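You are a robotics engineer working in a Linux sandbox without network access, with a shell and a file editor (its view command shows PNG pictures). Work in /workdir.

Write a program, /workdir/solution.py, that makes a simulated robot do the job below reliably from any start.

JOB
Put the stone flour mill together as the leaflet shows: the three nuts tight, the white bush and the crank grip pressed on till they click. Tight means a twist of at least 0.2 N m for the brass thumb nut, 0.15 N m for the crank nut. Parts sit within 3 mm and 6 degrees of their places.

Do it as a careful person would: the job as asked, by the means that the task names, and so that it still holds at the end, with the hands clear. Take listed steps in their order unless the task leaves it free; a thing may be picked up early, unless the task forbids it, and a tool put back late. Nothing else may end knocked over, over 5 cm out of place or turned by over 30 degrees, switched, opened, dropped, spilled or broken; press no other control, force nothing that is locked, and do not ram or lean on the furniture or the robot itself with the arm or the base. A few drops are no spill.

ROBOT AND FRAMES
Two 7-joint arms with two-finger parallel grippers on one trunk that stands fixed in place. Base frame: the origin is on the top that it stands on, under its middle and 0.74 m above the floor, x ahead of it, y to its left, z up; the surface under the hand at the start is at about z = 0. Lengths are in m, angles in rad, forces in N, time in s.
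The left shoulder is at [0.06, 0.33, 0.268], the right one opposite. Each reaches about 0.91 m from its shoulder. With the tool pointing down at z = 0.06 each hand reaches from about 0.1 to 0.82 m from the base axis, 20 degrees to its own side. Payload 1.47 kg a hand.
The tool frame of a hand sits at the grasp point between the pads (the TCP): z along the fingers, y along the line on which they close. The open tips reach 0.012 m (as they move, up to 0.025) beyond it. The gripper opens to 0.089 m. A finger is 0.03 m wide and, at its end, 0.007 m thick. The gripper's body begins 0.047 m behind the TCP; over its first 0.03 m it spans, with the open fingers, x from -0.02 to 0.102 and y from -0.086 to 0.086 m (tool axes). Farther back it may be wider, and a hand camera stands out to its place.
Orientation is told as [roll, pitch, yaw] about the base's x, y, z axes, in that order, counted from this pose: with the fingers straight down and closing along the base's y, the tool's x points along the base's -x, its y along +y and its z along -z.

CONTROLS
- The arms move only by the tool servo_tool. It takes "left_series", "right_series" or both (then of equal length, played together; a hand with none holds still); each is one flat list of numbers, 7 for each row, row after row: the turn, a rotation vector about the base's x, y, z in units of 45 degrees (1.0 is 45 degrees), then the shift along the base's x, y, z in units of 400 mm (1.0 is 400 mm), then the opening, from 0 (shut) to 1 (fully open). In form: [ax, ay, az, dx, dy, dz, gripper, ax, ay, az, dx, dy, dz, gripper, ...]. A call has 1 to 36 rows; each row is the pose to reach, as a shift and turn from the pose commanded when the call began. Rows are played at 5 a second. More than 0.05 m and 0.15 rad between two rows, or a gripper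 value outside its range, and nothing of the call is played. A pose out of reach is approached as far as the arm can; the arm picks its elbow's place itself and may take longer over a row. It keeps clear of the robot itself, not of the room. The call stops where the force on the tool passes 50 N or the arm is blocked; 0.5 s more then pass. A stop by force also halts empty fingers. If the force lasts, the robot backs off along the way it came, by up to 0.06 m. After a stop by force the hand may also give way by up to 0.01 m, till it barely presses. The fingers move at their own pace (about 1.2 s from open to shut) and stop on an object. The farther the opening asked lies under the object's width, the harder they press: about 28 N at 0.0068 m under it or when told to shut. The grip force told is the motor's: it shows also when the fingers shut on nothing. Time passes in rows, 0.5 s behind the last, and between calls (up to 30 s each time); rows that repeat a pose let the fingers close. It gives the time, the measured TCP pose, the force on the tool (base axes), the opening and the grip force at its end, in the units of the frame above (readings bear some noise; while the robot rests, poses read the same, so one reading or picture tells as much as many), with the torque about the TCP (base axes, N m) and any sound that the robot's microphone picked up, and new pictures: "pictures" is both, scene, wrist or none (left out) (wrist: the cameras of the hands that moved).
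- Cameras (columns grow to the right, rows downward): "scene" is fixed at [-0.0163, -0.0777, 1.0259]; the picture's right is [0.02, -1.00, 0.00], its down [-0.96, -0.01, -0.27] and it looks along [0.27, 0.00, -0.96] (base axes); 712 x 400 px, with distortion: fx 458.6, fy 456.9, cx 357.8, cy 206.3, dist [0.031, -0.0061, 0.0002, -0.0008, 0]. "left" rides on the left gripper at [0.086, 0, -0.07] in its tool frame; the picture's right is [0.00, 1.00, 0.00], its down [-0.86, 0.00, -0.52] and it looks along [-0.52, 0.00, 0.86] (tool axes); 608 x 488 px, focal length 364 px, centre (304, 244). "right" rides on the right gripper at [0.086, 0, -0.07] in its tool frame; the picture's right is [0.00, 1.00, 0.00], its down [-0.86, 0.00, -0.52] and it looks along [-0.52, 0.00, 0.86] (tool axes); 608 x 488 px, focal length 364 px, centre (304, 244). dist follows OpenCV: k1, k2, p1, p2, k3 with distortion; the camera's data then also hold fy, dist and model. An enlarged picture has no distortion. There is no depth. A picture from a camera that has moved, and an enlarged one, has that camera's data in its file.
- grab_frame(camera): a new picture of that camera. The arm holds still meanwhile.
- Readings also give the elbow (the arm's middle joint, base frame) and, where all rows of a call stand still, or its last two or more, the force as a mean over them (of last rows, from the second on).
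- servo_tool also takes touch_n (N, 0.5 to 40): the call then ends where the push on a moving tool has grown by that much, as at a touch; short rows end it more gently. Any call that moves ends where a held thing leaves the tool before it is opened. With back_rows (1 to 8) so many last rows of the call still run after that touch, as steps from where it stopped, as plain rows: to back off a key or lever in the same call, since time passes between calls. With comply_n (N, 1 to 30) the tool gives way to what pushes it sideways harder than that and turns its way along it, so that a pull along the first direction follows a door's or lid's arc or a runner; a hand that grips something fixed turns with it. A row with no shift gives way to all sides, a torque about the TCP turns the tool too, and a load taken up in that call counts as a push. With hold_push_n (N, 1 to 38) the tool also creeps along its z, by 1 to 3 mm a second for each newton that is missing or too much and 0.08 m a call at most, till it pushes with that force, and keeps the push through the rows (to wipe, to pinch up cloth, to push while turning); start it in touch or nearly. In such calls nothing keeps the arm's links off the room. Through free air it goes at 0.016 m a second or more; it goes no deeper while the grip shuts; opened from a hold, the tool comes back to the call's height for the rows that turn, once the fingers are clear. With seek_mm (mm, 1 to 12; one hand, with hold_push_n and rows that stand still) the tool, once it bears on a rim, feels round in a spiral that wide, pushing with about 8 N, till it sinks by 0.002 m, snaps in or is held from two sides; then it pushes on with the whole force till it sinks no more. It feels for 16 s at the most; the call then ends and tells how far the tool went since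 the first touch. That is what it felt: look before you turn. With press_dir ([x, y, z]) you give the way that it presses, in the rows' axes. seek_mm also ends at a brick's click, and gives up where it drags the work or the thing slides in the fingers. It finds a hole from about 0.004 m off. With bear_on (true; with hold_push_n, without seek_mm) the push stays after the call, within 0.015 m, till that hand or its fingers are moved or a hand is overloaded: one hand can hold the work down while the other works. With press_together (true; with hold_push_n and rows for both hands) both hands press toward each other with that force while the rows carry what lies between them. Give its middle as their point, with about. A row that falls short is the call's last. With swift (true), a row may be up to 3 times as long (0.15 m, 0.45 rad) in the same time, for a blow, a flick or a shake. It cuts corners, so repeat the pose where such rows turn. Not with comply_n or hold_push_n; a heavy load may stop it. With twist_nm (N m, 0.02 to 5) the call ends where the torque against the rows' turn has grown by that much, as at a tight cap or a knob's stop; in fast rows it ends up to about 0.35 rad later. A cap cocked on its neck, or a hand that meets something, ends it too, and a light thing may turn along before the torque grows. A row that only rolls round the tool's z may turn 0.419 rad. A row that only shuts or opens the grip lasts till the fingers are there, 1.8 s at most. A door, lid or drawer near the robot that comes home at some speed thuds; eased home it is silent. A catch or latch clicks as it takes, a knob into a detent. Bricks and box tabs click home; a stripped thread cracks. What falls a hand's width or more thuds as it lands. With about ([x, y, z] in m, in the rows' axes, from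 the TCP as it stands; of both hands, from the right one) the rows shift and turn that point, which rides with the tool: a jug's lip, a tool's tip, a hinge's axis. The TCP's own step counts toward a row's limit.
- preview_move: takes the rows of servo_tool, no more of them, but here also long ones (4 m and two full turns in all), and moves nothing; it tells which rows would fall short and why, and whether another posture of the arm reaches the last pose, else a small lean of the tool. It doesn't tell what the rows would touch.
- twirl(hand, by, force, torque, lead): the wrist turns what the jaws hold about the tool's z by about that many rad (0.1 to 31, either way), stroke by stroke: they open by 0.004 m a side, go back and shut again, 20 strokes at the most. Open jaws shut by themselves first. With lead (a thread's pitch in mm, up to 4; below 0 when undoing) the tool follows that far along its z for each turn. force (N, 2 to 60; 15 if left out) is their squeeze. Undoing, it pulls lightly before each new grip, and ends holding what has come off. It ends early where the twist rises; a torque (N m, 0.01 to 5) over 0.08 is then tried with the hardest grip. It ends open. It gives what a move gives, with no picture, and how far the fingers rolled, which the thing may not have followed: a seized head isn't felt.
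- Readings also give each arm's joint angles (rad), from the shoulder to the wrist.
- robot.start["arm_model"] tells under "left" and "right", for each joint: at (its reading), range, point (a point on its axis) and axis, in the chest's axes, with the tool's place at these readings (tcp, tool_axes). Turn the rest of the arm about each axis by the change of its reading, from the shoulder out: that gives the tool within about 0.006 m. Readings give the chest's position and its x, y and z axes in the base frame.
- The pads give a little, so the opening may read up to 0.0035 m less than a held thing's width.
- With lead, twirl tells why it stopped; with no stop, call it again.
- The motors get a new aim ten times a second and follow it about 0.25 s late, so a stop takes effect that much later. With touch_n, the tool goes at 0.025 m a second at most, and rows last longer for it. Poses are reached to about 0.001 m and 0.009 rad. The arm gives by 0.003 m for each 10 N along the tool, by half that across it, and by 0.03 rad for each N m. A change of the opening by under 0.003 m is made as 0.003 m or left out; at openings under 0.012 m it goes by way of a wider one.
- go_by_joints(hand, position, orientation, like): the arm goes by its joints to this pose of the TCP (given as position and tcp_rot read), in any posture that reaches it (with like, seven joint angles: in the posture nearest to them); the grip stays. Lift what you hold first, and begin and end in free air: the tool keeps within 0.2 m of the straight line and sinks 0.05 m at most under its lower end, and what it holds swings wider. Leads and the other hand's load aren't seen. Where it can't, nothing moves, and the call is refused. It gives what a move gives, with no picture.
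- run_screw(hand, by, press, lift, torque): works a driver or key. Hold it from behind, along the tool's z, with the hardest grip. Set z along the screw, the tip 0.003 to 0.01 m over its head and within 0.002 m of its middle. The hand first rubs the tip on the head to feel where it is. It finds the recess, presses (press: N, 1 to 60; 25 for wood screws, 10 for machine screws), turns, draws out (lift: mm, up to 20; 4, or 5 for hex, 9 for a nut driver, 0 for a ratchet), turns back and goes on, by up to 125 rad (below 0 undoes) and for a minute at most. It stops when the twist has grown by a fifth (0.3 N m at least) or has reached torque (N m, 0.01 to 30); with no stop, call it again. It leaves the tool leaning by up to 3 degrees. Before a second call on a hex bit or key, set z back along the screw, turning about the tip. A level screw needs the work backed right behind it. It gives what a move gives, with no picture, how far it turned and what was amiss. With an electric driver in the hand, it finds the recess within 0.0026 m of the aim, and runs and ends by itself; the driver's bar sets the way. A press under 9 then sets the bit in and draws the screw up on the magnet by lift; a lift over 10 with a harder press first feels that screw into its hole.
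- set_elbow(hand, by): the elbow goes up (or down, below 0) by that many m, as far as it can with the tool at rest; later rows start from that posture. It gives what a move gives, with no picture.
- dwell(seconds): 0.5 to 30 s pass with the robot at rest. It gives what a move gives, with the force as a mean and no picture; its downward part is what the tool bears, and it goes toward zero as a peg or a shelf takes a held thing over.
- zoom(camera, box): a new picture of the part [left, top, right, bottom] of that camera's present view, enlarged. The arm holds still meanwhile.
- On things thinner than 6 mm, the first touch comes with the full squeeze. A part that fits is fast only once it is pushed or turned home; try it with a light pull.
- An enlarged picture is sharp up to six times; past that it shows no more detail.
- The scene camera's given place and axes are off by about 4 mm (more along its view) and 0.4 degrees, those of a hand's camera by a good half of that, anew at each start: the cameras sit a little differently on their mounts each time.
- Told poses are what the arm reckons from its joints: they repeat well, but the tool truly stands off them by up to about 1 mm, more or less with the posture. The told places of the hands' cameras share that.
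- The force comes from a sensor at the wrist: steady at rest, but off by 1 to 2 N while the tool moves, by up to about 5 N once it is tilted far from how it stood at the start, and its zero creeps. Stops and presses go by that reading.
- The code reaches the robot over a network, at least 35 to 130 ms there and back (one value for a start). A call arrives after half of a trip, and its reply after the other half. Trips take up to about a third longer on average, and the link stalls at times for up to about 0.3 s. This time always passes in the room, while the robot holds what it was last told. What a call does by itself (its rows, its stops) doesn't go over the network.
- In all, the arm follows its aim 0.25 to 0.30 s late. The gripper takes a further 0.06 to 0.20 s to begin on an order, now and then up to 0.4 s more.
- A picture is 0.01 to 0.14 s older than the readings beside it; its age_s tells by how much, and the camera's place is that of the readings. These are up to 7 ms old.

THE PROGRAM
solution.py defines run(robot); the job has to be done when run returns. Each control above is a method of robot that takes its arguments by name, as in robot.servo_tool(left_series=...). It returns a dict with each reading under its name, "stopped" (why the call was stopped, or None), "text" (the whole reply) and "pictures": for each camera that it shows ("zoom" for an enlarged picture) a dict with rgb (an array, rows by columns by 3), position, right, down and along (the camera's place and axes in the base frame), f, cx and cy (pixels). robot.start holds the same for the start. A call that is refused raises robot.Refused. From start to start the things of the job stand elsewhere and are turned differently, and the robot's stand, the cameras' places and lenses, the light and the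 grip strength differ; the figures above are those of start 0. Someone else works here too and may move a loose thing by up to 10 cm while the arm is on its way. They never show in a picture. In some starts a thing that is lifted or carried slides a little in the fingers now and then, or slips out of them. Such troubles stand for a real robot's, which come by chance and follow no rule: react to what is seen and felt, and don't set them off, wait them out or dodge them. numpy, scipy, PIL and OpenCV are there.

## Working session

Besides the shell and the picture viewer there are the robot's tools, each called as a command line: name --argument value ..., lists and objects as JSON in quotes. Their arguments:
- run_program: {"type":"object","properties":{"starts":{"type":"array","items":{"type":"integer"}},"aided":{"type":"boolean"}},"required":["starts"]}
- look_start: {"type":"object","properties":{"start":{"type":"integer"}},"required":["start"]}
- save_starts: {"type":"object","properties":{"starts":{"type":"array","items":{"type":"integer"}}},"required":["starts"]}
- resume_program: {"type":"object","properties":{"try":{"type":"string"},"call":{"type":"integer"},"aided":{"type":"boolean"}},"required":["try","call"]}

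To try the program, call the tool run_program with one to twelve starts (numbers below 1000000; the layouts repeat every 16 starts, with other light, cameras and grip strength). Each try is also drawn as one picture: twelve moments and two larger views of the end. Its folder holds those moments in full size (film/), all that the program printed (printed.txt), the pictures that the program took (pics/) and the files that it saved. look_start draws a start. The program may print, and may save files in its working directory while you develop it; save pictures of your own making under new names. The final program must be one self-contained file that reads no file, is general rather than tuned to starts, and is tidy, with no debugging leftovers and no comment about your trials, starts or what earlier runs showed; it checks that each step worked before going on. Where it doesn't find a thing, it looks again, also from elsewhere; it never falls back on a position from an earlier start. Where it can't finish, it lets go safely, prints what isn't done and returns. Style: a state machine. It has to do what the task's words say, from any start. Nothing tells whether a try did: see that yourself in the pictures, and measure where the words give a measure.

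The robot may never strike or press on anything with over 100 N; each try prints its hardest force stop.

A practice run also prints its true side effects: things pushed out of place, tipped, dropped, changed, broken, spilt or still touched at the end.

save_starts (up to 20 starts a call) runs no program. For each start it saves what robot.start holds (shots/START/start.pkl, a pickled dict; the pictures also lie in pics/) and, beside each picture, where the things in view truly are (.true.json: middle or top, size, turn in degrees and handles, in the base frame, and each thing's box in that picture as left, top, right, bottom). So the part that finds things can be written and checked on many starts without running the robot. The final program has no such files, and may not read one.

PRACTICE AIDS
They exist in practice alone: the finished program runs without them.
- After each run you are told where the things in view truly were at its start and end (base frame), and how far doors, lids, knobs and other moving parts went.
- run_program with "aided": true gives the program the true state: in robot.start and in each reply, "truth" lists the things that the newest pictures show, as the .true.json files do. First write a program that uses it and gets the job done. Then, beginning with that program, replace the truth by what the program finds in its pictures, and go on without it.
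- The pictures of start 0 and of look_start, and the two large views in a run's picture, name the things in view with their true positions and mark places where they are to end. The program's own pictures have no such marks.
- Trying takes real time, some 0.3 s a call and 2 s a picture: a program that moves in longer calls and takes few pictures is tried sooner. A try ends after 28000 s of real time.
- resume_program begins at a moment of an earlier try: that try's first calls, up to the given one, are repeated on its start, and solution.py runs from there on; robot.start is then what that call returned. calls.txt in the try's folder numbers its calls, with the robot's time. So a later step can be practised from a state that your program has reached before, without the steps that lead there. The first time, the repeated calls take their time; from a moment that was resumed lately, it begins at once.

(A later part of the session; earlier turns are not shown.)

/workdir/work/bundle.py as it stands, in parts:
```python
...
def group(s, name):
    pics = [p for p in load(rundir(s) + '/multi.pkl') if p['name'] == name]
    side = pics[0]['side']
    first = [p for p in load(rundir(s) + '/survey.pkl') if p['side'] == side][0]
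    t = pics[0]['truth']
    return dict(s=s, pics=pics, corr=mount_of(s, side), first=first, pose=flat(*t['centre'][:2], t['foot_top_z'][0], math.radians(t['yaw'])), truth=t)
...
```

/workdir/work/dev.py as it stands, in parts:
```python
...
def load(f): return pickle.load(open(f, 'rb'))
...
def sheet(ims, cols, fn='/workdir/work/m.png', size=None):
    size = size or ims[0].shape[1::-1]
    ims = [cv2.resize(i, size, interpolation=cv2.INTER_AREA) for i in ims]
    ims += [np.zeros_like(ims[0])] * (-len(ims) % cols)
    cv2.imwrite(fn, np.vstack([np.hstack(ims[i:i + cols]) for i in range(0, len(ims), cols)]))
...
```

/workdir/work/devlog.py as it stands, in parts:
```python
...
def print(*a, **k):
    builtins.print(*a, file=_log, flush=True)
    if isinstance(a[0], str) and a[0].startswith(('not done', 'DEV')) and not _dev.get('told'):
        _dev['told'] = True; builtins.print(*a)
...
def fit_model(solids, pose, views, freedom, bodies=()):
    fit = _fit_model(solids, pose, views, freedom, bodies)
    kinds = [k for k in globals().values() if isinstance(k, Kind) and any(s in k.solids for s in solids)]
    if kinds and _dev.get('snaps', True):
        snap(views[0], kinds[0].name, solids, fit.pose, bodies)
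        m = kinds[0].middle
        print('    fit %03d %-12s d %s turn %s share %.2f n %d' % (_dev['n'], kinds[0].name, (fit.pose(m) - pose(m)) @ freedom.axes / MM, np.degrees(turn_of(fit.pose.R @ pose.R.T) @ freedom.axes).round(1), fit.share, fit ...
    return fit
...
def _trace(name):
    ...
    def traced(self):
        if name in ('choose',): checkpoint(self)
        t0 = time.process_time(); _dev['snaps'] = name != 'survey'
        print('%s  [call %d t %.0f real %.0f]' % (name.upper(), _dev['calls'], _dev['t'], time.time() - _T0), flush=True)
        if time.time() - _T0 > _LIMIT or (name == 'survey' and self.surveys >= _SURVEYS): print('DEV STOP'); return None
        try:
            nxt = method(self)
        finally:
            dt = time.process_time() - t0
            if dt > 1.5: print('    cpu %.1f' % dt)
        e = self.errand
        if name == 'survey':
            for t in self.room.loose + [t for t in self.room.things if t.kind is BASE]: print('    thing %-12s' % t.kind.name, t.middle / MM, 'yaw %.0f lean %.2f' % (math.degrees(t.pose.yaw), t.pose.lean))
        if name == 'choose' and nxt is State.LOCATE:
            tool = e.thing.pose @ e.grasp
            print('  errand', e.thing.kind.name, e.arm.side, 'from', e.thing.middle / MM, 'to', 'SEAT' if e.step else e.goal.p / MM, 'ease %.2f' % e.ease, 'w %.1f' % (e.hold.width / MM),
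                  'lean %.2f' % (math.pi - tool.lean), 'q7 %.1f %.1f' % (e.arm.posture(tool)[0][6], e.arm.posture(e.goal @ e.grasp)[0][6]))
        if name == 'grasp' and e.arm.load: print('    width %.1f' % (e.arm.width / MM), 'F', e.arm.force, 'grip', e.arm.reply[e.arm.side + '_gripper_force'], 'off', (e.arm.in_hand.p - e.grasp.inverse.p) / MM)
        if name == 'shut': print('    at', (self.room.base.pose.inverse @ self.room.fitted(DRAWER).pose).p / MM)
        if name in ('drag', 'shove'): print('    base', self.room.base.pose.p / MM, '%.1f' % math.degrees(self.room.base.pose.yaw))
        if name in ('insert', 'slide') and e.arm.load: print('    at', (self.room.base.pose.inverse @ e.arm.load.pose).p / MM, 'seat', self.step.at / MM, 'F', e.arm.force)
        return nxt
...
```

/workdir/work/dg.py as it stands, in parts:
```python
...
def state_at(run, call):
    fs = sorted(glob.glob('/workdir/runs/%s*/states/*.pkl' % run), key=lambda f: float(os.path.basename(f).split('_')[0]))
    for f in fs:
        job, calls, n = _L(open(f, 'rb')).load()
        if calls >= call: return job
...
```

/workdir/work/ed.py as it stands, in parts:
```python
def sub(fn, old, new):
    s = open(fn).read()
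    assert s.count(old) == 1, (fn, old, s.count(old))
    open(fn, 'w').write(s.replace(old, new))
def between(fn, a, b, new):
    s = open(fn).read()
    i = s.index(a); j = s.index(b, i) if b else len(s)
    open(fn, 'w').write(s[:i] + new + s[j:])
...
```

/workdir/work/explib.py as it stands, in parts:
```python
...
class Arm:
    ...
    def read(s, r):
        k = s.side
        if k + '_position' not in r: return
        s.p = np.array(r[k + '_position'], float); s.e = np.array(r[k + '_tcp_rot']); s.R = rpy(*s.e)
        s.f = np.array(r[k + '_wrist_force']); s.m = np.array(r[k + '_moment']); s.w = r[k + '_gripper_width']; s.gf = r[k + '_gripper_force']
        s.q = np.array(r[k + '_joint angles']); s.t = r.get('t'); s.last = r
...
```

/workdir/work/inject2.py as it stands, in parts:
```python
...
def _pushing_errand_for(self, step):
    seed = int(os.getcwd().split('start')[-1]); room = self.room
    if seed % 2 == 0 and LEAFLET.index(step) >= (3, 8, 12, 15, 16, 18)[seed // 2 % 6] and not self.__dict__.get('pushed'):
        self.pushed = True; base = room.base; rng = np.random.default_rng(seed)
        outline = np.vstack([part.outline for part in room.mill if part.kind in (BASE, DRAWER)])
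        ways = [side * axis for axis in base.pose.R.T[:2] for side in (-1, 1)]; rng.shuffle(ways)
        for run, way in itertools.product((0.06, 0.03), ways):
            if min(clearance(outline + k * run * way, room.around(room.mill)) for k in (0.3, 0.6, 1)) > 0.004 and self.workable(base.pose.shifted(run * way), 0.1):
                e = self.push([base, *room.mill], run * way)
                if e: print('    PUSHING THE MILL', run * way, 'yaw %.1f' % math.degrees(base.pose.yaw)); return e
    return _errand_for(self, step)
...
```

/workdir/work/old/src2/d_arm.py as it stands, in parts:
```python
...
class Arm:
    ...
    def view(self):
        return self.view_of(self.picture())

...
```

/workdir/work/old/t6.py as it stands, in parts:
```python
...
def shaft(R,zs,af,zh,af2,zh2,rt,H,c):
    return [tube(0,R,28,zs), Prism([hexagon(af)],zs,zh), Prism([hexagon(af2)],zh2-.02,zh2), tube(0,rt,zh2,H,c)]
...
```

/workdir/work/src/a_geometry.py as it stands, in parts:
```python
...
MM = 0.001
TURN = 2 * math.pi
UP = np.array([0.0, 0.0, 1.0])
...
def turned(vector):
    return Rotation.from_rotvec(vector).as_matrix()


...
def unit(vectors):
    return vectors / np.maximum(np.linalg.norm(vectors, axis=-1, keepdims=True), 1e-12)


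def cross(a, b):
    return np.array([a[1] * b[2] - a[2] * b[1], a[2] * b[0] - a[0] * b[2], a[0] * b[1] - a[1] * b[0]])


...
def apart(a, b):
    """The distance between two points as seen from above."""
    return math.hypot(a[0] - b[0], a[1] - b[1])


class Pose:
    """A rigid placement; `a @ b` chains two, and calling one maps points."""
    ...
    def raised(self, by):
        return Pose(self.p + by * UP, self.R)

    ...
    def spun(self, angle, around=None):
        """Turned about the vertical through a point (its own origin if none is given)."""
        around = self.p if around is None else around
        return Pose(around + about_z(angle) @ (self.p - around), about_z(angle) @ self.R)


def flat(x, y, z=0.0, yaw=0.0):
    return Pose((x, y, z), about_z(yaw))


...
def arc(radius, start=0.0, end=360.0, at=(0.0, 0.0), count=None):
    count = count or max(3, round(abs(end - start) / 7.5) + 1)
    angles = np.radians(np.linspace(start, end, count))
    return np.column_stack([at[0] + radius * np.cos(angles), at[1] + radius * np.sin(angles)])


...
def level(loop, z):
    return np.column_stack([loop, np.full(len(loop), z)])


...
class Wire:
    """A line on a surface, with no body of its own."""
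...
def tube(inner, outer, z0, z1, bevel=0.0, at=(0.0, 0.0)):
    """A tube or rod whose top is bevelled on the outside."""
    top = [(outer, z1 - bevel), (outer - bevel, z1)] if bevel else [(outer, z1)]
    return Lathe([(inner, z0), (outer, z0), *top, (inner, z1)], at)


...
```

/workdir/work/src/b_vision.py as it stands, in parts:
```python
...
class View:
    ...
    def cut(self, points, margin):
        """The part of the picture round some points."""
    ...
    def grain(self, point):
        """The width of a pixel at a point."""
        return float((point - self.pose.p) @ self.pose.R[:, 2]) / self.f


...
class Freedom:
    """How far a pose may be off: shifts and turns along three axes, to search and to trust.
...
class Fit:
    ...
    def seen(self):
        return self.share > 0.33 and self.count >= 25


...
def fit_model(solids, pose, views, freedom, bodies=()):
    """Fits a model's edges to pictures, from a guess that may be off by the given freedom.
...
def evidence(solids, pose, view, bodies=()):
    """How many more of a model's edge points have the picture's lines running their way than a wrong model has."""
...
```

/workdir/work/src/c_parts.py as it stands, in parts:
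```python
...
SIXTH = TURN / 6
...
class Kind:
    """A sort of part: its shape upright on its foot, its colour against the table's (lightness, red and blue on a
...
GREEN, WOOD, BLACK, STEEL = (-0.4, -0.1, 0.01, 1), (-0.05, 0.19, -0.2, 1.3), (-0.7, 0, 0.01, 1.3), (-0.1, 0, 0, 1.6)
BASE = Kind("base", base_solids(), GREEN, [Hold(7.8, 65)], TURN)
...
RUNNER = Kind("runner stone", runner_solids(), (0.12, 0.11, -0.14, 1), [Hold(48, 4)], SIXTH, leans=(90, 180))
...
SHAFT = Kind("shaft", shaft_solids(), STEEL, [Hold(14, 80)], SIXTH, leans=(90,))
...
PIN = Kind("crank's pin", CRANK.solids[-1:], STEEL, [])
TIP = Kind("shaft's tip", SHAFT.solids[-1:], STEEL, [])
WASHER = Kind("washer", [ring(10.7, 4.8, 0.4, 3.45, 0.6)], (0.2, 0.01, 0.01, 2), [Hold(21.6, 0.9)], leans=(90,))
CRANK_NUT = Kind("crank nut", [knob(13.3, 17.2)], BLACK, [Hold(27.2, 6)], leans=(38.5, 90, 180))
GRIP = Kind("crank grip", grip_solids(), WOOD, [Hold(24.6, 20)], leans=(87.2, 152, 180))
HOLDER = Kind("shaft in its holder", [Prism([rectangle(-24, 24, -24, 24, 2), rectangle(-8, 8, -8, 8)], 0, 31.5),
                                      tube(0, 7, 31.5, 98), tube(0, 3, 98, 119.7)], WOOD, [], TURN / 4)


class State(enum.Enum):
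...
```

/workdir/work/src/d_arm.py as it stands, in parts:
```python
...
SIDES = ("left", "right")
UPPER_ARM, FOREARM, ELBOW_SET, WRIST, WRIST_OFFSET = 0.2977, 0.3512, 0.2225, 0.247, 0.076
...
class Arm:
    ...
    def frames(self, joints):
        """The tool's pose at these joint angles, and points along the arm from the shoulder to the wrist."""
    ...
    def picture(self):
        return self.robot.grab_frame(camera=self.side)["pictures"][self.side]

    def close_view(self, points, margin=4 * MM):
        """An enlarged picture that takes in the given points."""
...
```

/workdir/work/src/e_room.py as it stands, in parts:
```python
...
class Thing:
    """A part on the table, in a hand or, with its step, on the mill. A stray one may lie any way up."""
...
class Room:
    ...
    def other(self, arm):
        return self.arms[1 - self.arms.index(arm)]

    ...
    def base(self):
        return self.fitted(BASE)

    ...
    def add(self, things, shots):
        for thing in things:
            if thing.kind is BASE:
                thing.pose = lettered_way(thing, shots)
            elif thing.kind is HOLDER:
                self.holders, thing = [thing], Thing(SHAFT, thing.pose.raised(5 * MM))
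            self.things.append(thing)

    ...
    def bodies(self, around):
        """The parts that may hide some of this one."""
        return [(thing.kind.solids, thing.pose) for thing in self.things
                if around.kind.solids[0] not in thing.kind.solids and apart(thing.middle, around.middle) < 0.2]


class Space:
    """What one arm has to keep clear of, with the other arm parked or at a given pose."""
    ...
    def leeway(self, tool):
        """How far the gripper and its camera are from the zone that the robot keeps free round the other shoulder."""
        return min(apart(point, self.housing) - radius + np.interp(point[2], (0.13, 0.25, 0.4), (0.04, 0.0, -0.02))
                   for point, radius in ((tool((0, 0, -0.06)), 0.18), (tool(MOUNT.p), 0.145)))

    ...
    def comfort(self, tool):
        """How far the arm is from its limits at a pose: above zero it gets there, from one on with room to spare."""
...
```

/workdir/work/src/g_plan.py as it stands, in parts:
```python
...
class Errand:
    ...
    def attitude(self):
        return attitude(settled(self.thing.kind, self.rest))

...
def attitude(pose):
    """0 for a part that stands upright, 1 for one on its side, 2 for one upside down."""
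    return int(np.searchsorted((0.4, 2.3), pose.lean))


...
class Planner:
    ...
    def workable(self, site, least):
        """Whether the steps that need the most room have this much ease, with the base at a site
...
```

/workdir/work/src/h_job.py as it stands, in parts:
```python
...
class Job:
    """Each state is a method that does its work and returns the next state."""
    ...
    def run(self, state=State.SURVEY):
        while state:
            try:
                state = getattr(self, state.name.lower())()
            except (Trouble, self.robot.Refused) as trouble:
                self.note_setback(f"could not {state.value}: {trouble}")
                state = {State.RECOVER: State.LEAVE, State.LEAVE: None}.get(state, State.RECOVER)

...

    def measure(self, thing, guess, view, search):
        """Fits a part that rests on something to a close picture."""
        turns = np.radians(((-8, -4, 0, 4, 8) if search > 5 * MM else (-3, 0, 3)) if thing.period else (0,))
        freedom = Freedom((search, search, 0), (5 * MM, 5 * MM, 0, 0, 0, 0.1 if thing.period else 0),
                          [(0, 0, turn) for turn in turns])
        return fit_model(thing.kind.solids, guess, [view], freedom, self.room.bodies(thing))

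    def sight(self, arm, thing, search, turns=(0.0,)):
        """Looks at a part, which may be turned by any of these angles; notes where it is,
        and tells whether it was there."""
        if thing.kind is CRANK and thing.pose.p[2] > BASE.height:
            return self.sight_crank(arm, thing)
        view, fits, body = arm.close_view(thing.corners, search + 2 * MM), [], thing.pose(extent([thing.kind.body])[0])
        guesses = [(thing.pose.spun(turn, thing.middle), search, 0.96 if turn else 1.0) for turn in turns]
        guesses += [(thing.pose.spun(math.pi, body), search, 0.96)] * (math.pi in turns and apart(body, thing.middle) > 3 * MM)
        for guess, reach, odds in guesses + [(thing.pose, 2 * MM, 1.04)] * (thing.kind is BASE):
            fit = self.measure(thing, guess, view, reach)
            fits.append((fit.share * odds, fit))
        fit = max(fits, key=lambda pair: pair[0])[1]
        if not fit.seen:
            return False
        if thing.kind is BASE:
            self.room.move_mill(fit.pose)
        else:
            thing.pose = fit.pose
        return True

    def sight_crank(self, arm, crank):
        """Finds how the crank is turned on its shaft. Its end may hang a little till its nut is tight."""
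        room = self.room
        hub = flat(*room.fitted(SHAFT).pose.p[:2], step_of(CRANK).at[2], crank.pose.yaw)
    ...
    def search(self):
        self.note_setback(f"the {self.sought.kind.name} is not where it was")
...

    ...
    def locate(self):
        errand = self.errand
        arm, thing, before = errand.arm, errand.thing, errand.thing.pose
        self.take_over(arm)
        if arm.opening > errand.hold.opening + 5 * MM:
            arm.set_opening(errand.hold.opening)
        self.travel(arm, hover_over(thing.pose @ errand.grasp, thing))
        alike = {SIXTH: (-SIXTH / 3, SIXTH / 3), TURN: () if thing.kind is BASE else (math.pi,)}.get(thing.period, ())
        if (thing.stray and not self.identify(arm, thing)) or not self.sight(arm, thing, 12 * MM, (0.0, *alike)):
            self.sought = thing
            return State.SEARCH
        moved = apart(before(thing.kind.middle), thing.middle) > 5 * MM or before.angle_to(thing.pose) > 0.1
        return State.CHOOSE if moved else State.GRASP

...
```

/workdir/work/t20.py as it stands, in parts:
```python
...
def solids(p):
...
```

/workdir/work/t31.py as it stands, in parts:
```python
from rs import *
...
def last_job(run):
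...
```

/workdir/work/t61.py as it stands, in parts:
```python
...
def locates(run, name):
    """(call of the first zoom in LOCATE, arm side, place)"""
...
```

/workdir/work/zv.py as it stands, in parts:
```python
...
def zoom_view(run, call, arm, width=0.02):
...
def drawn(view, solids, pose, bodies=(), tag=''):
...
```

```bash
cd /workdir/work; cat > t81.py <<'E'
from dg import *
from t31 import last_job
import re
job = last_job('041_start134')
for f in sorted(glob.glob('/workdir/runs/0[34]*/log.txt')):
    L = open(f).read().split('\n'); seen = set()
    for i, l in enumerate(L):
        if 'would meet' in l and '!! short' in L[i + 1]:
            m = re.match(r'\s+!! short (\w+) \[(.*?)\] \[(.*?)\] angle \S+ \[(.*?)\]', L[i + 1])
            arm = job.arms[m.group(1) == 'right']; other = job.room.other(arm); q = np.array(m.group(4).split(), float)
            if tuple(q.round(1)) in seen: continue
            seen.add(tuple(q.round(1)))
            tool, links = arm.frames(q); sp = Space(job.room, arm)
            w = tool((0, 0, -WRIST))
            print(f.split('/')[3], arm.side, re.search(r'would meet ([\w ]+)', l).group(1), 'tool', tool.p.round(2), 'lean %.2f' % (math.pi - tool.lean), 'leeway %.3f' % sp.leeway(tool), 'wrist', w.round(2), 'apart %.3f' % apart(w, other.shoulder), 'mid %.3f' % apart(tool((0, 0, -0.15)), sp.housing), 'links %.3f' % min(apart(p, other.shoulder) for p in links), 'comfort %.2f' % sp.comfort(tool))
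E
python3 t81.py 2>&1 | cut -c1-220 | tail -30
```

```text
031_start55 left the other arm tool [ 0.19 -0.21  0.32] lean 0.13 leeway -0.031 wrist [ 0.22 -0.21  0.56] apart 0.205 mid 0.175 links 0.241 comfort -1.03
031_start55 left the other arm tool [ 0.16 -0.14  0.3 ] lean 0.20 leeway -0.027 wrist [ 0.21 -0.14  0.54] apart 0.244 mid 0.218 links 0.292 comfort -0.91
032_start64 left the other arm tool [ 0.26 -0.33  0.15] lean 0.00 leeway -0.004 wrist [ 0.26 -0.33  0.4 ] apart 0.197 mid 0.173 links 0.201 comfort -0.14
032_start64 left the other arm tool [ 0.27 -0.31  0.14] lean 0.00 leeway -0.025 wrist [ 0.27 -0.31  0.38] apart 0.215 mid 0.191 links 0.214 comfort -0.82
032_start66 right the other arm tool [0.16 0.13 0.18] lean 0.01 leeway -0.011 wrist [0.16 0.13 0.43] apart 0.227 mid 0.217 links 0.289 comfort -0.36
032_start66 left the other arm tool [ 0.19 -0.24  0.3 ] lean 0.39 leeway -0.030 wrist [ 0.25 -0.16  0.53] apart 0.253 mid 0.198 links 0.283 comfort -0.99
032_start67 right the other arm tool [0.21 0.26 0.32] lean 0.38 leeway -0.035 wrist [0.28 0.21 0.55] apart 0.253 mid 0.195 links 0.274 comfort -1.16
032_start67 right the other arm tool [0.2  0.26 0.35] lean 0.38 leeway -0.046 wrist [0.29 0.23 0.57] apart 0.245 mid 0.186 links 0.241 comfort -1.54
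032_start68 left the other arm tool [ 0.19 -0.24  0.3 ] lean 0.39 leeway -0.034 wrist [ 0.27 -0.2   0.53] apart 0.252 mid 0.194 links 0.275 comfort -1.12
032_start69 right the other arm tool [0.2  0.14 0.18] lean 0.01 leeway 0.001 wrist [0.2  0.14 0.43] apart 0.237 mid 0.222 links 0.289 comfort 0.02
032_start69 right the other arm tool [0.13 0.19 0.38] lean 0.23 leeway -0.042 wrist [0.17 0.15 0.62] apart 0.210 mid 0.177 links 0.268 comfort -1.39
032_start69 right the other arm tool [0.23 0.23 0.3 ] lean 0.00 leeway -0.019 wrist [0.23 0.23 0.55] apart 0.196 mid 0.175 links 0.227 comfort -0.65
032_start69 right the other arm tool [0.2  0.28 0.31] lean 0.32 leeway -0.050 wrist [0.27 0.25 0.54] apart 0.226 mid 0.173 links 0.237 comfort -1.68
032_start69 right the other arm tool [0.23 0.25 0.25] lean 0.01 leeway -0.019 wrist [0.23 0.25 0.5 ] apart 0.192 mid 0.169 links 0.217 comfort -0.65
032_start69 left the other arm tool [ 0.2  -0.14  0.25] lean 0.01 leeway -0.016 wrist [ 0.2  -0.14  0.5 ] apart 0.237 mid 0.224 links 0.286 comfort -0.53
032_start69 left the other arm tool [ 0.16 -0.21  0.32] lean 0.39 leeway -0.028 wrist [ 0.23 -0.14  0.55] apart 0.255 mid 0.202 links 0.294 comfort -0.94
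032_start71 left the other arm tool [ 0.11 -0.15  0.15] lean 0.21 leeway -0.023 wrist [ 0.1  -0.1   0.39] apart 0.237 mid 0.214 links 0.309 comfort -0.78
032_start71 right the other arm tool [0.23 0.22 0.29] lean 0.01 leeway -0.011 wrist [0.23 0.22 0.54] apart 0.204 mid 0.183 links 0.238 comfort -0.36
035_start77 right the other arm tool [0.25 0.25 0.32] lean 0.01 leeway -0.013 wrist [0.25 0.25 0.57] apart 0.208 mid 0.185 links 0.227 comfort -0.43
037_start85 left the robot tool [0.18 0.57 0.08] lean 0.60 leeway 0.756 wrist [0.04 0.54 0.29] apart 0.866 mid 0.881 links 0.556 comfort 0.54
037_start85 left the robot tool [0.18 0.57 0.09] lean 0.50 leeway 0.748 wrist [0.07 0.53 0.31] apart 0.862 mid 0.877 links 0.517 comfort 0.28
041_start133 right the other arm tool [0.2  0.19 0.12] lean 0.15 leeway 0.019 wrist [0.2  0.22 0.36] apart 0.173 mid 0.165 links 0.217 comfort -0.30
041_start134 left the other arm tool [ 0.24 -0.33  0.25] lean 1.40 leeway 0.024 wrist [ 0.43 -0.18  0.29] apart 0.399 mid 0.285 links 0.377 comfort 0.81
041_start134 left the other arm tool [ 0.25 -0.33  0.27] lean 0.60 leeway -0.003 wrist [ 0.34 -0.23  0.48] apart 0.300 mid 0.228 links 0.284 comfort -0.11
041_start137 right the other arm tool [0.25 0.34 0.12] lean 0.01 leeway 0.006 wrist [0.25 0.34 0.37] apart 0.189 mid 0.164 links 0.192 comfort 0.09
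041_start137 right the other arm tool [0.26 0.32 0.17] lean 0.00 leeway 0.004 wrist [0.26 0.32 0.42] apart 0.204 mid 0.179 links 0.223 comfort 0.15
041_start141 right the other arm tool [0.46 0.23 0.19] lean 1.30 leeway 0.161 wrist [0.23 0.29 0.26] apart 0.171 mid 0.240 links 0.190 comfort -0.36
041_start141 right the other arm tool [0.46 0.23 0.19] lean 1.30 leeway 0.161 wrist [0.23 0.29 0.26] apart 0.171 mid 0.240 links 0.190 comfort -0.36
```

```bash
cd /workdir/work; cp -r src old/src14; cat ed.py | head -30; cat > t82.py <<'E'
from dg import *
done = {}
for d in sorted(glob.glob('/workdir/runs/0[34]*_start*'), reverse=True):
    s = int(d.split('start')[1]); run = d.split('/')[-1]
    if done.get(s % 16, 0) >= 2 or run[:3] < '037' or run[:3] == '039': continue
    try: job = state_at(run, 1)
    except Exception as e: print(run, e); continue
    done[s % 16] = done.get(s % 16, 0) + 1
    v = next((x for x in (0.7, 0.5, 0.4, 0.3, 0.2, 0.1, 0.0) if job.planner.workable(job.room.base.pose, x)), -1)
    print(s % 16, run, job.room.base.pose.p.round(2)[:2], round(math.degrees(job.room.base.pose.yaw)), v, flush=True)
E
python3 t82.py 2>&1 | sort -n | cut -c1-120; cat reg.py | head -40
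```

```text
def sub(fn, old, new):
    s = open(fn).read()
    assert s.count(old) == 1, (fn, old, s.count(old))
    open(fn, 'w').write(s.replace(old, new))
def between(fn, a, b, new):
    s = open(fn).read()
    i = s.index(a); j = s.index(b, i) if b else len(s)
    open(fn, 'w').write(s[:i] + new + s[j:])
A, B, C, D, E, F, G, H = ('/workdir/work/src/%s.py' % n for n in 'a_geometry b_vision c_parts d_arm e_room f_find g_plan h_job'.split())
0 038_start96 [0.31 0.02] 6 0.7
0 041_start128 [0.31 0.02] 6 0.7
1 038_start97 [0.36 0.02] -86 0.7
1 041_start129 [0.36 0.02] -87 0.7
2 038_start98 [0.32 0.06] -20 0.7
2 041_start130 [0.32 0.06] -20 0.7
3 038_start99 [ 0.35 -0.08] 114 -1
3 041_start131 [ 0.35 -0.08] 114 -1
4 040_start116 [0.35 0.03] -90 0.7
4 041_start132 [0.35 0.03] -90 0.7
5 040_start117 [0.22 0.07] -171 0.1
5 041_start133 [0.22 0.07] -171 0.1
6 040_start118 [ 0.58 -0.13] 9 -1
6 041_start134 [ 0.58 -0.13] 9 -1
7 040_start119 [ 0.35 -0.07] -97 0.7
7 041_start135 [ 0.35 -0.07] -96 0.7
8 040_start120 [0.37 0.17] -90 0.7
8 041_start136 [0.37 0.17] -89 0.7
9 040_start121 [0.28 0.12] -85 0.7
9 041_start137 [0.28 0.12] -84 0.7
10 040_start122 [0.34 0.04] 153 0.7
10 041_start138 [0.34 0.04] 153 0.7
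11 037_start91 [ 0.08 -0.16] -153 -1
11 040_start123 [ 0.08 -0.16] -153 -1
12 038_start44 [ 0.32 -0.07] -96 0.7
12 040_start124 [ 0.33 -0.07] -96 0.7
13 040_start125 [0.3 0.1] -88 0.7
13 041_start141 [0.3  0.09] -87 0.7
14 038_start46 [ 0.35 -0.09] -96 0.7
14 040_start126 [ 0.35 -0.09] -96 0.7
15 038_start47 [ 0.2 -0. ] 178 0.7
15 040_start127 [ 0.2 -0. ] 178 0.7
from sv import *
import sys
for s in map(int, sys.argv[1].split(',')):
    t0 = time.process_time(); shots = survey_shots(s); rb = FakeRobot(s); room = Room([Arm(rb, side) for side in SIDES])
    room.add(find_parts(room.missing, room.things, room, shots, 1.0), shots); n = len(room.missing)
    room.add(find_parts(room.missing, room.things, room, shots, 0.7), shots)
    ref = saved_room(s, room.arms).things
    bad = [(t.kind.name, round(d * 1000, 1)) for t in room.things for d in [min(apart(t.middle, r.middle) for r in ref if r.kind is t.kind)] if d > 0.004]
    print(s, 'second pass', n, 'missing', [k.name for k in room.missing], 'bad', bad, 'cpu %.0f' % (time.process_time() - t0), flush=True)
```

```bash
cd /workdir/work; cat t61.py | head -30; cat t79.py | head -30; python3 - <<'E'
import json,glob
for l in range(16):
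    d=json.load(open(glob.glob('/workdir/shots/%d/pics/*scene.true.json'%l)[0]))
    print(l, [(t['name'], t['centre'], t['yaw']) for t in d['things'] if 'shaft' in t['name'] or 'holder' in t['name'] or 'stand' in t['name']])
E
```

```text
from zv import *
from t31 import last_job
def zooms(run):
    return [int(l.split()[0]) for l in open('/workdir/runs/%s/calls.txt' % run) if l.strip().endswith('zoom')]
def locates(run, name):
    """(call of the first zoom in LOCATE, arm side, place)"""
    lines = open('/workdir/runs/%s/log.txt' % run).read().split('\n'); zs = zooms(run); out = []
    for i, l in enumerate(lines):
        m = re.match(r'  errand (.*) (left|right) from \[(.*?)\]', l)
        if m and m.group(1) == name and lines[i + 1].startswith('LOCATE') or m and m.group(1) == name and lines[i + 2].startswith('LOCATE'):
            l2 = lines[i + 1] if lines[i + 1].startswith('LOCATE') else lines[i + 2]
            c = int(re.search(r'call (\d+)', l2).group(1)); z = next((z for z in zs if z > c), None)
            if z and z < c + 12: out.append((z, m.group(2), np.array(m.group(3).split(), float) * MM))
    return out
coil = lambda r=6.62, zs=np.arange(2.4, 14, 2.35): [Wire(level(arc(r), z)) for z in zs]
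def guise_fits(solids, kind, view, at):
    out = []
    for guise in (g for g in guises(kind, True) if g.kind is kind):
        turns = [(0, 0, yaw) for yaw in np.arange(0, guise.period or 0.01, 2 * MM / extent(kind.solids)[1])]
        freedom = Freedom((10 * MM, 10 * MM, 0), (5 * MM, 5 * MM, 0, 0, 0, 0.1 * bool(guise.period)), turns)
        fit = fit_model(solids, guise.pose.shifted(at * (1, 1, 0)), [view], freedom)
        out.append(fit)
    return out
def keen(solids, pose, view):
    pts, px, nm = contour(solids, pose, view, 0.4 * MM)
    e = Edges(view.rgb, float(np.clip(0.15 * MM / view.grain(pose.p), 0.8, 2)))
    offs = np.linspace(-0.3, 0.3, 5) * MM / view.grain(pose.p); P = px[:, None] + offs[:, None] * nm[:, None]
    a, b = (e.across(P, n[:, None]) for n in (nm, nm[:, ::-1] * (1, -1)))
    a, b = (a ** 2).sum(1), (b ** 2).sum(1)
    return np.mean((a - 3 * b) / (a + 3 * b + 5))
from t61 import *
import time
for kind in (CRANK, DRAWER, WASHER, CORK, GRIP):
    res = []; t0 = time.time()
    for run in ['040_start%d' % s for s in range(116, 128) if s != 125]:
        job = last_job(run); job.room.doubts = []; job.room.things = []
        for z, side, at in locates(run, kind.name)[:1 + (kind is GRIP)]:
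            arm = job.arms[SIDES.index(side)]; view, tool = zoom_view(run, z, arm, kind.holds[0].opening); arm.close_view = lambda *a: view
            g = Thing(kind, resting(kind, np.eye(3)).shifted(at * (1, 1, 0) + (0.003, -0.002, 0)))
            ok = Job.identify(job, arm, g); res.append('%s%.0f' % ('' if ok else '!', math.degrees(g.pose.lean)))
    print(kind.name, res, 'cpu each %.1f' % ((time.time() - t0) / len(res)), flush=True)
0 [('drive shaft', [0.377, 0.125, 0.062], -120.0)]
1 [('drive shaft', [0.453, 0.065, 0.062], -77.0), ('shaft bush', [0.237, -0.042, 0.008], 0.0)]
2 [('drive shaft', [0.471, 0.11, 0.062], -66.0)]
3 [('drive shaft', [0.477, -0.045, 0.062], -64.0), ('shaft bush', [0.272, -0.398, 0.008], -82.0)]
4 [('drive shaft', [0.489, 0.08, 0.062], -56.0)]
5 [('drive shaft', [0.416, -0.008, 0.062], -87.0)]
6 [('drive shaft', [0.473, -0.232, 0.062], -78.0)]
7 [('drive shaft', [0.449, -0.066, 0.062], -82.0)]
8 [('drive shaft', [0.5, 0.225, 0.062], -105.0)]
9 [('drive shaft', [0.499, 0.138, 0.062], -56.0)]
10 [('drive shaft', [0.498, 0.099, 0.062], -83.0), ('shaft bush', [0.296, -0.294, 0.008], 160.0)]
11 [('drive shaft', [0.471, 0.017, 0.062], -123.0)]
12 [('drive shaft', [0.469, -0.012, 0.062], -83.0)]
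13 [('drive shaft', [0.422, 0.153, 0.062], -81.0)]
14 [('drive shaft', [0.457, -0.01, 0.062], -106.0), ('shaft bush', [0.447, -0.117, 0.008], -33.0)]
15 [('drive shaft', [0.404, -0.045, 0.062], -84.0)]
```

```bash
cd /workdir/work; cat > t83.py <<'E'
from t61 import *
TRUE = [-120, -77, -66, -64, -56, -87, -78, -82, -105, -56, -83, -123, -83, -81, -106, -84]
HEAD = [*SHAFT.solids[2:], Wire(level(arc(7), 93.1))]
w = lambda a: (a + 30) % 60 - 30
ims = []
for d in sorted(glob.glob('/workdir/runs/0[34]*_start*')):
    run = d.split('/')[-1]; s = int(d.split('start')[1])
    if run[:3] not in ('037', '038', '040', '041'): continue
    try:
        ls = locates(run, 'shaft')[:1]
        if not ls: continue
        job = last_job(run); z, side, at = ls[0]
        arm = job.arms[SIDES.index(side)]; view, tool = zoom_view(run, z, arm, 0.03)
    except Exception as e: print(run, repr(e)[:50]); continue
    job.room.things = []; arm.close_view = lambda *a: view
    t = Thing(SHAFT, flat(*at[:2], 5 * MM, job.room.holders[0].pose.yaw))
    ok = Job.sight(job, arm, t, 12 * MM, (0.0, -SIXTH / 3, SIXTH / 3)); old = math.degrees(t.pose.yaw)
    fr = Freedom((MM, MM, 0), (2 * MM, 2 * MM, 0, 0, 0, 0.1), [(0, 0, a) for a in np.radians(range(-30, 30, 3))])
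    fit = fit_model(HEAD, t.pose, [view.cut(t.pose(SHAFT.corners * (1, 1, 0.2) + (0, 0, 0.091)), 0.004)], fr)
    ev = [evidence(HEAD, fit.pose.spun(a), view) for a in np.radians(range(-30, 30, 3))]
    print(run, ok, 'old %.1f' % w(old - TRUE[s % 16]), 'head %.1f' % w(math.degrees(fit.pose.yaw) - TRUE[s % 16]), 'share %.2f' % fit.share, 'ev %d' % (3 * np.argmax(ev) - 30), 'grain %.2f' % (view.grain(t.pose((0, 0, 0.1))) / MM), flush=True)
E
python3 t83.py 2>&1 | cut -c1-120
```

```text
037_start86 True old -0.4 head 0.1 share 0.89 ev 0 grain 0.16
037_start87 True old 0.5 head -0.2 share 0.87 ev 0 grain 0.16
037_start88 True old 0.1 head 0.1 share 0.90 ev 0 grain 0.16
037_start89 True old 0.3 head 0.2 share 0.87 ev 0 grain 0.16
037_start90 True old 18.4 head -0.5 share 0.90 ev 0 grain 0.16
037_start91 True old 0.1 head 0.4 share 0.88 ev -3 grain 0.16
037_start92 True old -0.2 head -0.1 share 0.87 ev 0 grain 0.15
037_start93 True old 0.3 head -0.7 share 0.93 ev 0 grain 0.16
037_start94 True old -1.1 head -0.4 share 0.82 ev 0 grain 0.16
037_start95 True old 0.4 head 0.1 share 0.92 ev -3 grain 0.16
038_start100 True old 0.5 head -0.0 share 0.87 ev 0 grain 0.16
038_start101 True old -0.0 head -0.1 share 0.93 ev 0 grain 0.16
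038_start102 True old 0.1 head -0.2 share 0.84 ev 0 grain 0.16
038_start103 True old 0.1 head 0.3 share 0.85 ev 0 grain 0.15
038_start44 True old 0.4 head -0.5 share 0.92 ev 0 grain 0.16
038_start45 True old -9.8 head -0.6 share 0.93 ev 0 grain 0.16
038_start46 True old 0.4 head -0.7 share 0.86 ev -3 grain 0.16
038_start47 True old 0.8 head 0.3 share 0.90 ev 0 grain 0.16
038_start96 True old -0.5 head -0.2 share 0.85 ev 0 grain 0.16
038_start97 True old -0.1 head 0.8 share 0.82 ev 0 grain 0.16
038_start98 True old -0.1 head 0.2 share 0.91 ev 0 grain 0.16
038_start99 True old 0.1 head -0.4 share 0.89 ev 0 grain 0.16
040_start116 True old 0.5 head 0.3 share 0.87 ev 0 grain 0.16
040_start117 True old -0.2 head -0.3 share 0.87 ev 0 grain 0.16
040_start118 True old -1.0 head -0.7 share 0.80 ev 0 grain 0.16
040_start119 True old 0.3 head 0.2 share 0.87 ev 0 grain 0.15
040_start120 True old -2.0 head -0.0 share 0.92 ev 0 grain 0.16
040_start121 True old -0.8 head -0.3 share 0.87 ev 0 grain 0.16
040_start122 True old -0.7 head -0.3 share 0.89 ev 0 grain 0.16
040_start123 True old -0.2 head -0.0 share 0.85 ev -3 grain 0.16
040_start124 True old -0.5 head -0.3 share 0.86 ev 0 grain 0.16
040_start126 True old -0.2 head -0.5 share 0.87 ev 0 grain 0.16
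040_start127 True old -3.5 head 0.7 share 0.78 ev 0 grain 0.16
041_start128 True old -1.4 head -0.5 share 0.72 ev 0 grain 0.16
041_start129 True old -0.1 head 0.5 share 0.88 ev 0 grain 0.16
041_start131 True old 3.2 head 0.9 share 0.86 ev 0 grain 0.16
041_start132 True old -0.2 head -0.3 share 0.84 ev 0 grain 0.16
041_start135 False old 21.1 head -12.6 share 0.13 ev 0 grain 0.16
041_start137 True old -1.8 head -0.0 share 0.90 ev 0 grain 0.16
041_start141 True old -10.9 head -0.1 share 0.84 ev -3 grain 0.16
```

```bash
cd /workdir/work; sed -n 1,110p src/a_geometry.py
```

```text
"""Assembles the stone flour mill as its leaflet shows.

The hand cameras survey the table, a wire model of each part is fitted to close
pictures before it is picked and again before it is fitted, and every fit is felt
and looked at before the state machine goes on to the leaflet's next step.
"""
import collections
import enum
import functools
import itertools
import math
from dataclasses import dataclass, field

import cv2
import numpy as np
from scipy.optimize import least_squares, linear_sum_assignment
from scipy.spatial.transform import Rotation

cv2.setNumThreads(1)
MM = 0.001
TURN = 2 * math.pi
UP = np.array([0.0, 0.0, 1.0])


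# ---------------------------------------------------------------- geometry

def wrap(angle, period=TURN):
    """The angle brought into one period around zero."""
    return (angle + period / 2) % period - period / 2


def turned(vector):
    return Rotation.from_rotvec(vector).as_matrix()


def turn_of(matrix):
    return Rotation.from_matrix(matrix).as_rotvec()


def about_z(angle):
    c, s = math.cos(angle), math.sin(angle)
    return np.array([[c, -s, 0.0], [s, c, 0.0], [0.0, 0.0, 1.0]])


def unit(vectors):
    return vectors / np.maximum(np.linalg.norm(vectors, axis=-1, keepdims=True), 1e-12)


def cross(a, b):
    return np.array([a[1] * b[2] - a[2] * b[1], a[2] * b[0] - a[0] * b[2], a[0] * b[1] - a[1] * b[0]])


def angle_about(axis, a, b):
    """The turn about an axis that takes one direction across it to another."""
    return math.atan2(cross(a, b) @ axis, a @ b)


def apart(a, b):
    """The distance between two points as seen from above."""
    return math.hypot(a[0] - b[0], a[1] - b[1])


class Pose:
    """A rigid placement; `a @ b` chains two, and calling one maps points."""

    def __init__(self, p=(0.0, 0.0, 0.0), R=None):
        self.p = np.array(p, float)
        self.R = np.eye(3) if R is None else np.array(R, float)

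    def __matmul__(self, other):
        return Pose(self(other.p), self.R @ other.R)

    def __call__(self, points):
        return np.asarray(points) @ self.R.T + self.p

    @property
    def inverse(self):
        return Pose(-self.R.T @ self.p, self.R.T)

    @property
    def yaw(self):
        """The heading, taken from the y axis."""
        return math.atan2(-self.R[0, 1], self.R[1, 1])

    @property
    def lean(self):
        """The angle between the z axis and straight up."""
        return math.acos(np.clip(self.R[2, 2], -1, 1))

    def shifted(self, by):
        return Pose(self.p + by, self.R)

    def raised(self, by):
        return Pose(self.p + by * UP, self.R)

    def advanced(self, by):
        return Pose(self.p + by * self.R[:, 2], self.R)

    def angle_to(self, other):
        return math.acos(min(max((np.sum(self.R * other.R) - 1) / 2, -1), 1))

    def spun(self, angle, around=None):
        """Turned about the vertical through a point (its own origin if none is given)."""
        around = self.p if around is None else around
        return Pose(around + about_z(angle) @ (self.p - around), about_z(angle) @ self.R)


def flat(x, y, z=0.0, yaw=0.0):
    return Pose((x, y, z), about_z(yaw))
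```

```bash
cd /workdir/work; cat > e50.py <<'E'
from ed import *
sub(C, '''TIP = Kind("shaft's tip", SHAFT.solids[-1:], STEEL, [])
''', '''TIP = Kind("shaft's tip", SHAFT.solids[-1:], STEEL, [])
HEAD = Kind("shaft's head", [*SHAFT.solids[2:], Wire(level(arc(7), 93.1))], STEEL, [], SIXTH)
''')
sub(C, '''tube(0, 7, 31.5, 98), tube(0, 3, 98, 119.7)], WOOD, [], TURN / 4)
''', '''tube(0, 7, 31.5, 98), tube(0, 3, 98, 119.7)], WOOD, [], TURN / 4)
BLOCK = Kind("shaft's holder", HOLDER.solids[:1], WOOD, [], TURN / 4)
''')
between(H, '    def measure(self, thing, guess, view, search):', '    def sight(self, arm', '''    def measure(self, thing, guess, view, search):
        """Fits a part that rests on something to a close picture. A standing shaft's turn shows only at its head."""
        by_head = thing.kind is SHAFT and attitude(guess) == 0
        turns = ((-8, -4, 0, 4, 8) if search > 5 * MM else (-3, 0, 3)) if thing.period and not by_head else (0,)
        freedom = Freedom((search, search, 0), (5 * MM, 5 * MM, 0, 0, 0, 0.1 * (len(turns) > 1)),
                          [(0, 0, turn) for turn in np.radians(turns)])
        fit = fit_model(thing.kind.solids, guess, [view], freedom, self.room.bodies(thing))
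        head = by_head and self.measure_head(thing, fit.pose, view, MM)
        return Fit(Pose(fit.pose.p, head.pose.R), fit.share, fit.count) if head and head.seen and head.share > 0.5 else fit

    def measure_head(self, shaft, guess, view, search):
        turns = [(0, 0, turn) for turn in np.radians(range(-28, 30, 4))]
        freedom = Freedom((search, search, 0), (2 * MM, 2 * MM, 0, 0, 0, 0.1), turns, guess.R)
        return fit_model(HEAD.solids, guess, [view.cut(guess(HEAD.corners), search + 4 * MM)], freedom,
                         self.room.bodies(shaft))

    def sight_lean(self, arm, shaft):
        """Finds the shaft's holder and its head, and from these whether it leans against the side of its socket."""
        holder = self.room.holders[0]
        view = arm.close_view(holder.corners, 0.015)
        block = self.measure(Thing(BLOCK, holder.pose), holder.pose, view, 12 * MM)
        if block.seen:
            holder.pose, socket = block.pose, np.array([0, 0, 13 * MM])
            upright = flat(*block.pose.p[:2], 5 * MM, shaft.pose.yaw)
            head = self.measure_head(shaft, upright, view, 0.016)
            tilt = cross(UP, unit(head.pose(HEAD.middle) - upright(socket)))
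            R = turned(tilt * (head.seen and np.linalg.norm(tilt) > 0.06)) @ upright.R
            shaft.pose = Pose(upright(socket) - R @ socket, R)

''')
sub(H, '''        alike = {SIXTH: (-SIXTH / 3, SIXTH / 3), TURN: () if thing.kind is BASE else (math.pi,)}.get(thing.period, ())
''', '''        if thing.kind is SHAFT and attitude(thing.pose) == 0 and thing.pose.p[2] > 2.5 * MM:
            self.sight_lean(arm, thing)
        alike = (-0.35, 0.35) if thing.kind is RUNNER else (math.pi,) * (thing.period == TURN and thing.kind is not BASE)
''')
E
python3 e50.py; cat build.py; cat fake.py | head -20; cat > t84.py <<'E'
from t61 import *
TRUE = [-120, -77, -66, -64, -56, -87, -78, -82, -105, -56, -83, -123, -83, -81, -106, -84]
w = lambda a: (a + 30) % 60 - 30
ims = []
for d in sorted(glob.glob('/workdir/runs/0[34]*_start*')):
    run = d.split('/')[-1]; s = int(d.split('start')[1])
    if run[:3] not in ('038', '040', '041'): continue
    ls = locates(run, 'shaft')
    for z, side, at in ls[:5 if s in (132, 135) else 1]:
        if abs(at[2] - 0.06285) > 0.001: continue
        job = last_job(run); arm = job.arms[SIDES.index(side)]; view, tool = zoom_view(run, z, arm, 0.03)
        t = Thing(SHAFT, flat(*at[:2], 5 * MM, job.room.holders[0].pose.yaw)); job.room.things = [t]; arm.close_view = lambda *a: view
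        job.room.holders[0].pose = t.pose.raised(-5 * MM); t0 = time.process_time()
        Job.sight_lean(job, arm, t); p1 = t.pose
        ok = Job.sight(job, arm, t, 12 * MM); fit = Job.measure(job, t, t.pose, view, MM)
        print(run, ok, 'lean %.3f' % t.pose.lean, 'yaw %.1f' % w(math.degrees(t.pose.yaw) - TRUE[s % 16]), 'holder', (job.room.holders[0].pose.p - at)[:2].round(4) / MM, 'refit', (t.pose.p - p1.p).round(4) / MM, 'share %.2f' % fit.share, 'cpu %.1f' % (time.process_time() - t0), flush=True)
        if s in (132, 135): ims.append(drawn(view, SHAFT.solids, t.pose, tag=run[-3:]))
sheet(ims, 4, size=(450, 361))
E
python3 t84.py 2>&1 | cut -c1-140
```

```text
#!/usr/bin/env python3
"""build.py [extra files...] -> /workdir/solution.py"""
import sys, glob, os
here = os.path.dirname(os.path.abspath(__file__))
text = ''.join(open(f).read() for f in sorted(glob.glob(here + '/src/*.py')))
for f in sys.argv[1:]:
    text += '\n\n' + open(os.path.join(here, f)).read()
open('/workdir/solution.py', 'w').write(text)
print(len(text.splitlines()), 'lines')
from sv import *
class Kin:
    """Kinematic stand-in: plays rows perfectly."""
    class Refused(Exception): pass
    def __init__(self, s):
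        self.start = start(s); self.state = dict(self.start); self.t = 0.0; self.calls = 0
        self.arms = {side: Arm(self, side) for side in SIDES}; self.widths = None; self.log = []
    def put(self, side, pose, width=None, joints=None):
        a = self.arms[side]; j, reach = a.posture(pose)
        if joints is not None: j = np.array(joints)
        elif abs(self.state[side + '_joint angles'][2]) > 0.01:
            j0 = np.array(self.state[side + '_joint angles'])
            def miss(q): t = a.frames(q)[0]; return np.r_[t.p - pose.p, turn_of(t.R @ pose.R.T), 0.003 * (q - j0)]
            j = least_squares(miss, j0).x
        if joints is None and np.abs(j - self.state[side + '_joint angles'])[6] > 6: print('      ?? wind jump')
        if reach < 0 or abs(j[6]) > 3.0: print('      ?? limit', side, pose.p, j, reach)
        self.state[side + '_position'] = pose.p; self.state[side + '_tcp_rot'] = Rotation.from_matrix(pose.R @ DOWN).as_euler('xyz')
        self.state[side + '_joint angles'] = j
        if width is not None: self.state[side + '_gripper_width'] = width
    def reply(self, **more):
038_start100 True lean 0.000 yaw -0.0 holder [-0.3  0.6] refit [ 0.4  0.1 -0. ] share 0.81 cpu 0.6
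038_start101 True lean 0.000 yaw -0.2 holder [0.9 0. ] refit [ 0.6  0.  -0. ] share 0.83 cpu 0.6
038_start102 True lean 0.000 yaw -0.2 holder [ 0.  -0.4] refit [ 0.7 -0.4 -0. ] share 0.79 cpu 0.6
038_start103 True lean 0.000 yaw 0.8 holder [ 1.7 -0.4] refit [-0.1 -0.2  0. ] share 0.79 cpu 0.6
038_start44 True lean 0.000 yaw -0.5 holder [2.5 1. ] refit [-0.1  0.1 -0. ] share 0.75 cpu 0.6
038_start45 True lean 0.000 yaw -0.6 holder [-0.9 -1.7] refit [ 0.3  0.1 -0. ] share 0.76 cpu 0.6
038_start46 True lean 0.000 yaw -0.7 holder [-2.4  0.3] refit [ 0.1 -1.2 -0. ] share 0.68 cpu 0.7
038_start47 True lean 0.000 yaw 0.3 holder [1.9 0.7] refit [ 0.  -0.2 -0. ] share 0.81 cpu 0.7
038_start96 True lean 0.000 yaw -0.2 holder [-1.   1.6] refit [-0.   0.2  0. ] share 0.78 cpu 0.6
038_start97 True lean 0.000 yaw 0.8 holder [-0.9 -0.5] refit [ 0.4  0.1 -0. ] share 0.77 cpu 0.6
038_start98 True lean 0.000 yaw 0.2 holder [-0.  -0.3] refit [ 0.3 -0.3 -0. ] share 0.84 cpu 0.6
038_start99 True lean 0.000 yaw -0.2 holder [-0.1  1.4] refit [ 0.1  0.1 -0. ] share 0.83 cpu 0.6
040_start116 True lean 0.000 yaw 0.3 holder [-1.5  0.2] refit [-0.  -0.1 -0. ] share 0.77 cpu 0.6
040_start117 True lean 0.000 yaw -0.4 holder [0.6 0.4] refit [ 0.3 -0.1 -0. ] share 0.81 cpu 0.5
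040_start118 True lean 0.000 yaw -0.5 holder [-0.6  0.3] refit [ 0.6 -0.4 -0. ] share 0.72 cpu 0.5
040_start119 True lean 0.000 yaw 0.5 holder [ 0.9 -0.5] refit [ 0.4 -0.1 -0. ] share 0.77 cpu 0.5
040_start120 True lean 0.000 yaw 0.3 holder [-2.   0.6] refit [ 0.6 -0.4 -0. ] share 0.81 cpu 0.5
040_start121 True lean 0.000 yaw -0.4 holder [-0.7  0.4] refit [-0.  0.  0.] share 0.80 cpu 0.6
040_start122 True lean 0.000 yaw -0.3 holder [-0.   0.6] refit [ 0.4 -0.1 -0. ] share 0.82 cpu 0.6
040_start123 True lean 0.000 yaw -0.4 holder [-0. -0.] refit [-0.2  0.4 -0. ] share 0.77 cpu 0.6
040_start124 True lean 0.000 yaw -0.3 holder [ 1.2 -0.4] refit [-0.1  0.1  0. ] share 0.80 cpu 0.6
040_start126 True lean 0.000 yaw -4.2 holder [-1.3 -0.8] refit [-0.  -0.6 -0. ] share 0.76 cpu 0.6
040_start127 True lean 0.000 yaw 0.7 holder [ 2.2 -0.3] refit [-0.  -0.3 -0. ] share 0.75 cpu 0.6
041_start128 True lean 0.000 yaw -0.5 holder [-0.5 -0.2] refit [0.2 0.5 0. ] share 0.74 cpu 0.6
041_start129 True lean 0.000 yaw 0.6 holder [ 0.5 -1.1] refit [-0.  -0.2  0. ] share 0.77 cpu 0.6
041_start131 True lean 0.000 yaw 0.8 holder [1.  0.1] refit [ 0.3 -0.5 -0. ] share 0.79 cpu 0.6
041_start132 True lean 0.000 yaw -0.1 holder [-0.   1.2] refit [ 0.1 -0.  -0. ] share 0.74 cpu 0.5
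041_start132 True lean 0.000 yaw 0.4 holder [-0.1  0.4] refit [ 0.2  0.  -0. ] share 0.77 cpu 0.6
041_start132 True lean 0.000 yaw -0.0 holder [-0.1  0.5] refit [ 0.2 -0.1 -0. ] share 0.76 cpu 0.6
041_start132 True lean 0.000 yaw 1.4 holder [0.5 1.9] refit [-0.4 -0.7  0. ] share 0.79 cpu 0.6
041_start132 True lean 0.000 yaw 1.6 holder [0.1 2.1] refit [-0.4 -0.7  0. ] share 0.82 cpu 0.6
041_start135 True lean 0.119 yaw 5.1 holder [1.9 0.5] refit [-0.4 -0.  -0. ] share 0.59 cpu 0.6
041_start135 True lean 0.114 yaw -0.3 holder [0.5 0.5] refit [-0.1 -0.4 -0. ] share 0.49 cpu 0.6
041_start135 True lean 0.126 yaw 0.8 holder [0.3 0.4] refit [-1.  -0.1 -0. ] share 0.69 cpu 0.6
041_start135 True lean 0.119 yaw 0.3 holder [-0.  -0.2] refit [-0. -0. -0.] share 0.58 cpu 0.6
041_start135 True lean 0.128 yaw 4.9 holder [0.2 0.4] refit [-0.9  0.  -0. ] share 0.68 cpu 0.6
041_start137 True lean 0.000 yaw -0.0 holder [-1.4  1.3] refit [ 0.4  0.3 -0. ] share 0.82 cpu 0.7
041_start141 True lean 0.000 yaw -0.2 holder [-2.  -1.4] refit [ 0.1  0.2 -0. ] share 0.77 cpu 0.6
```

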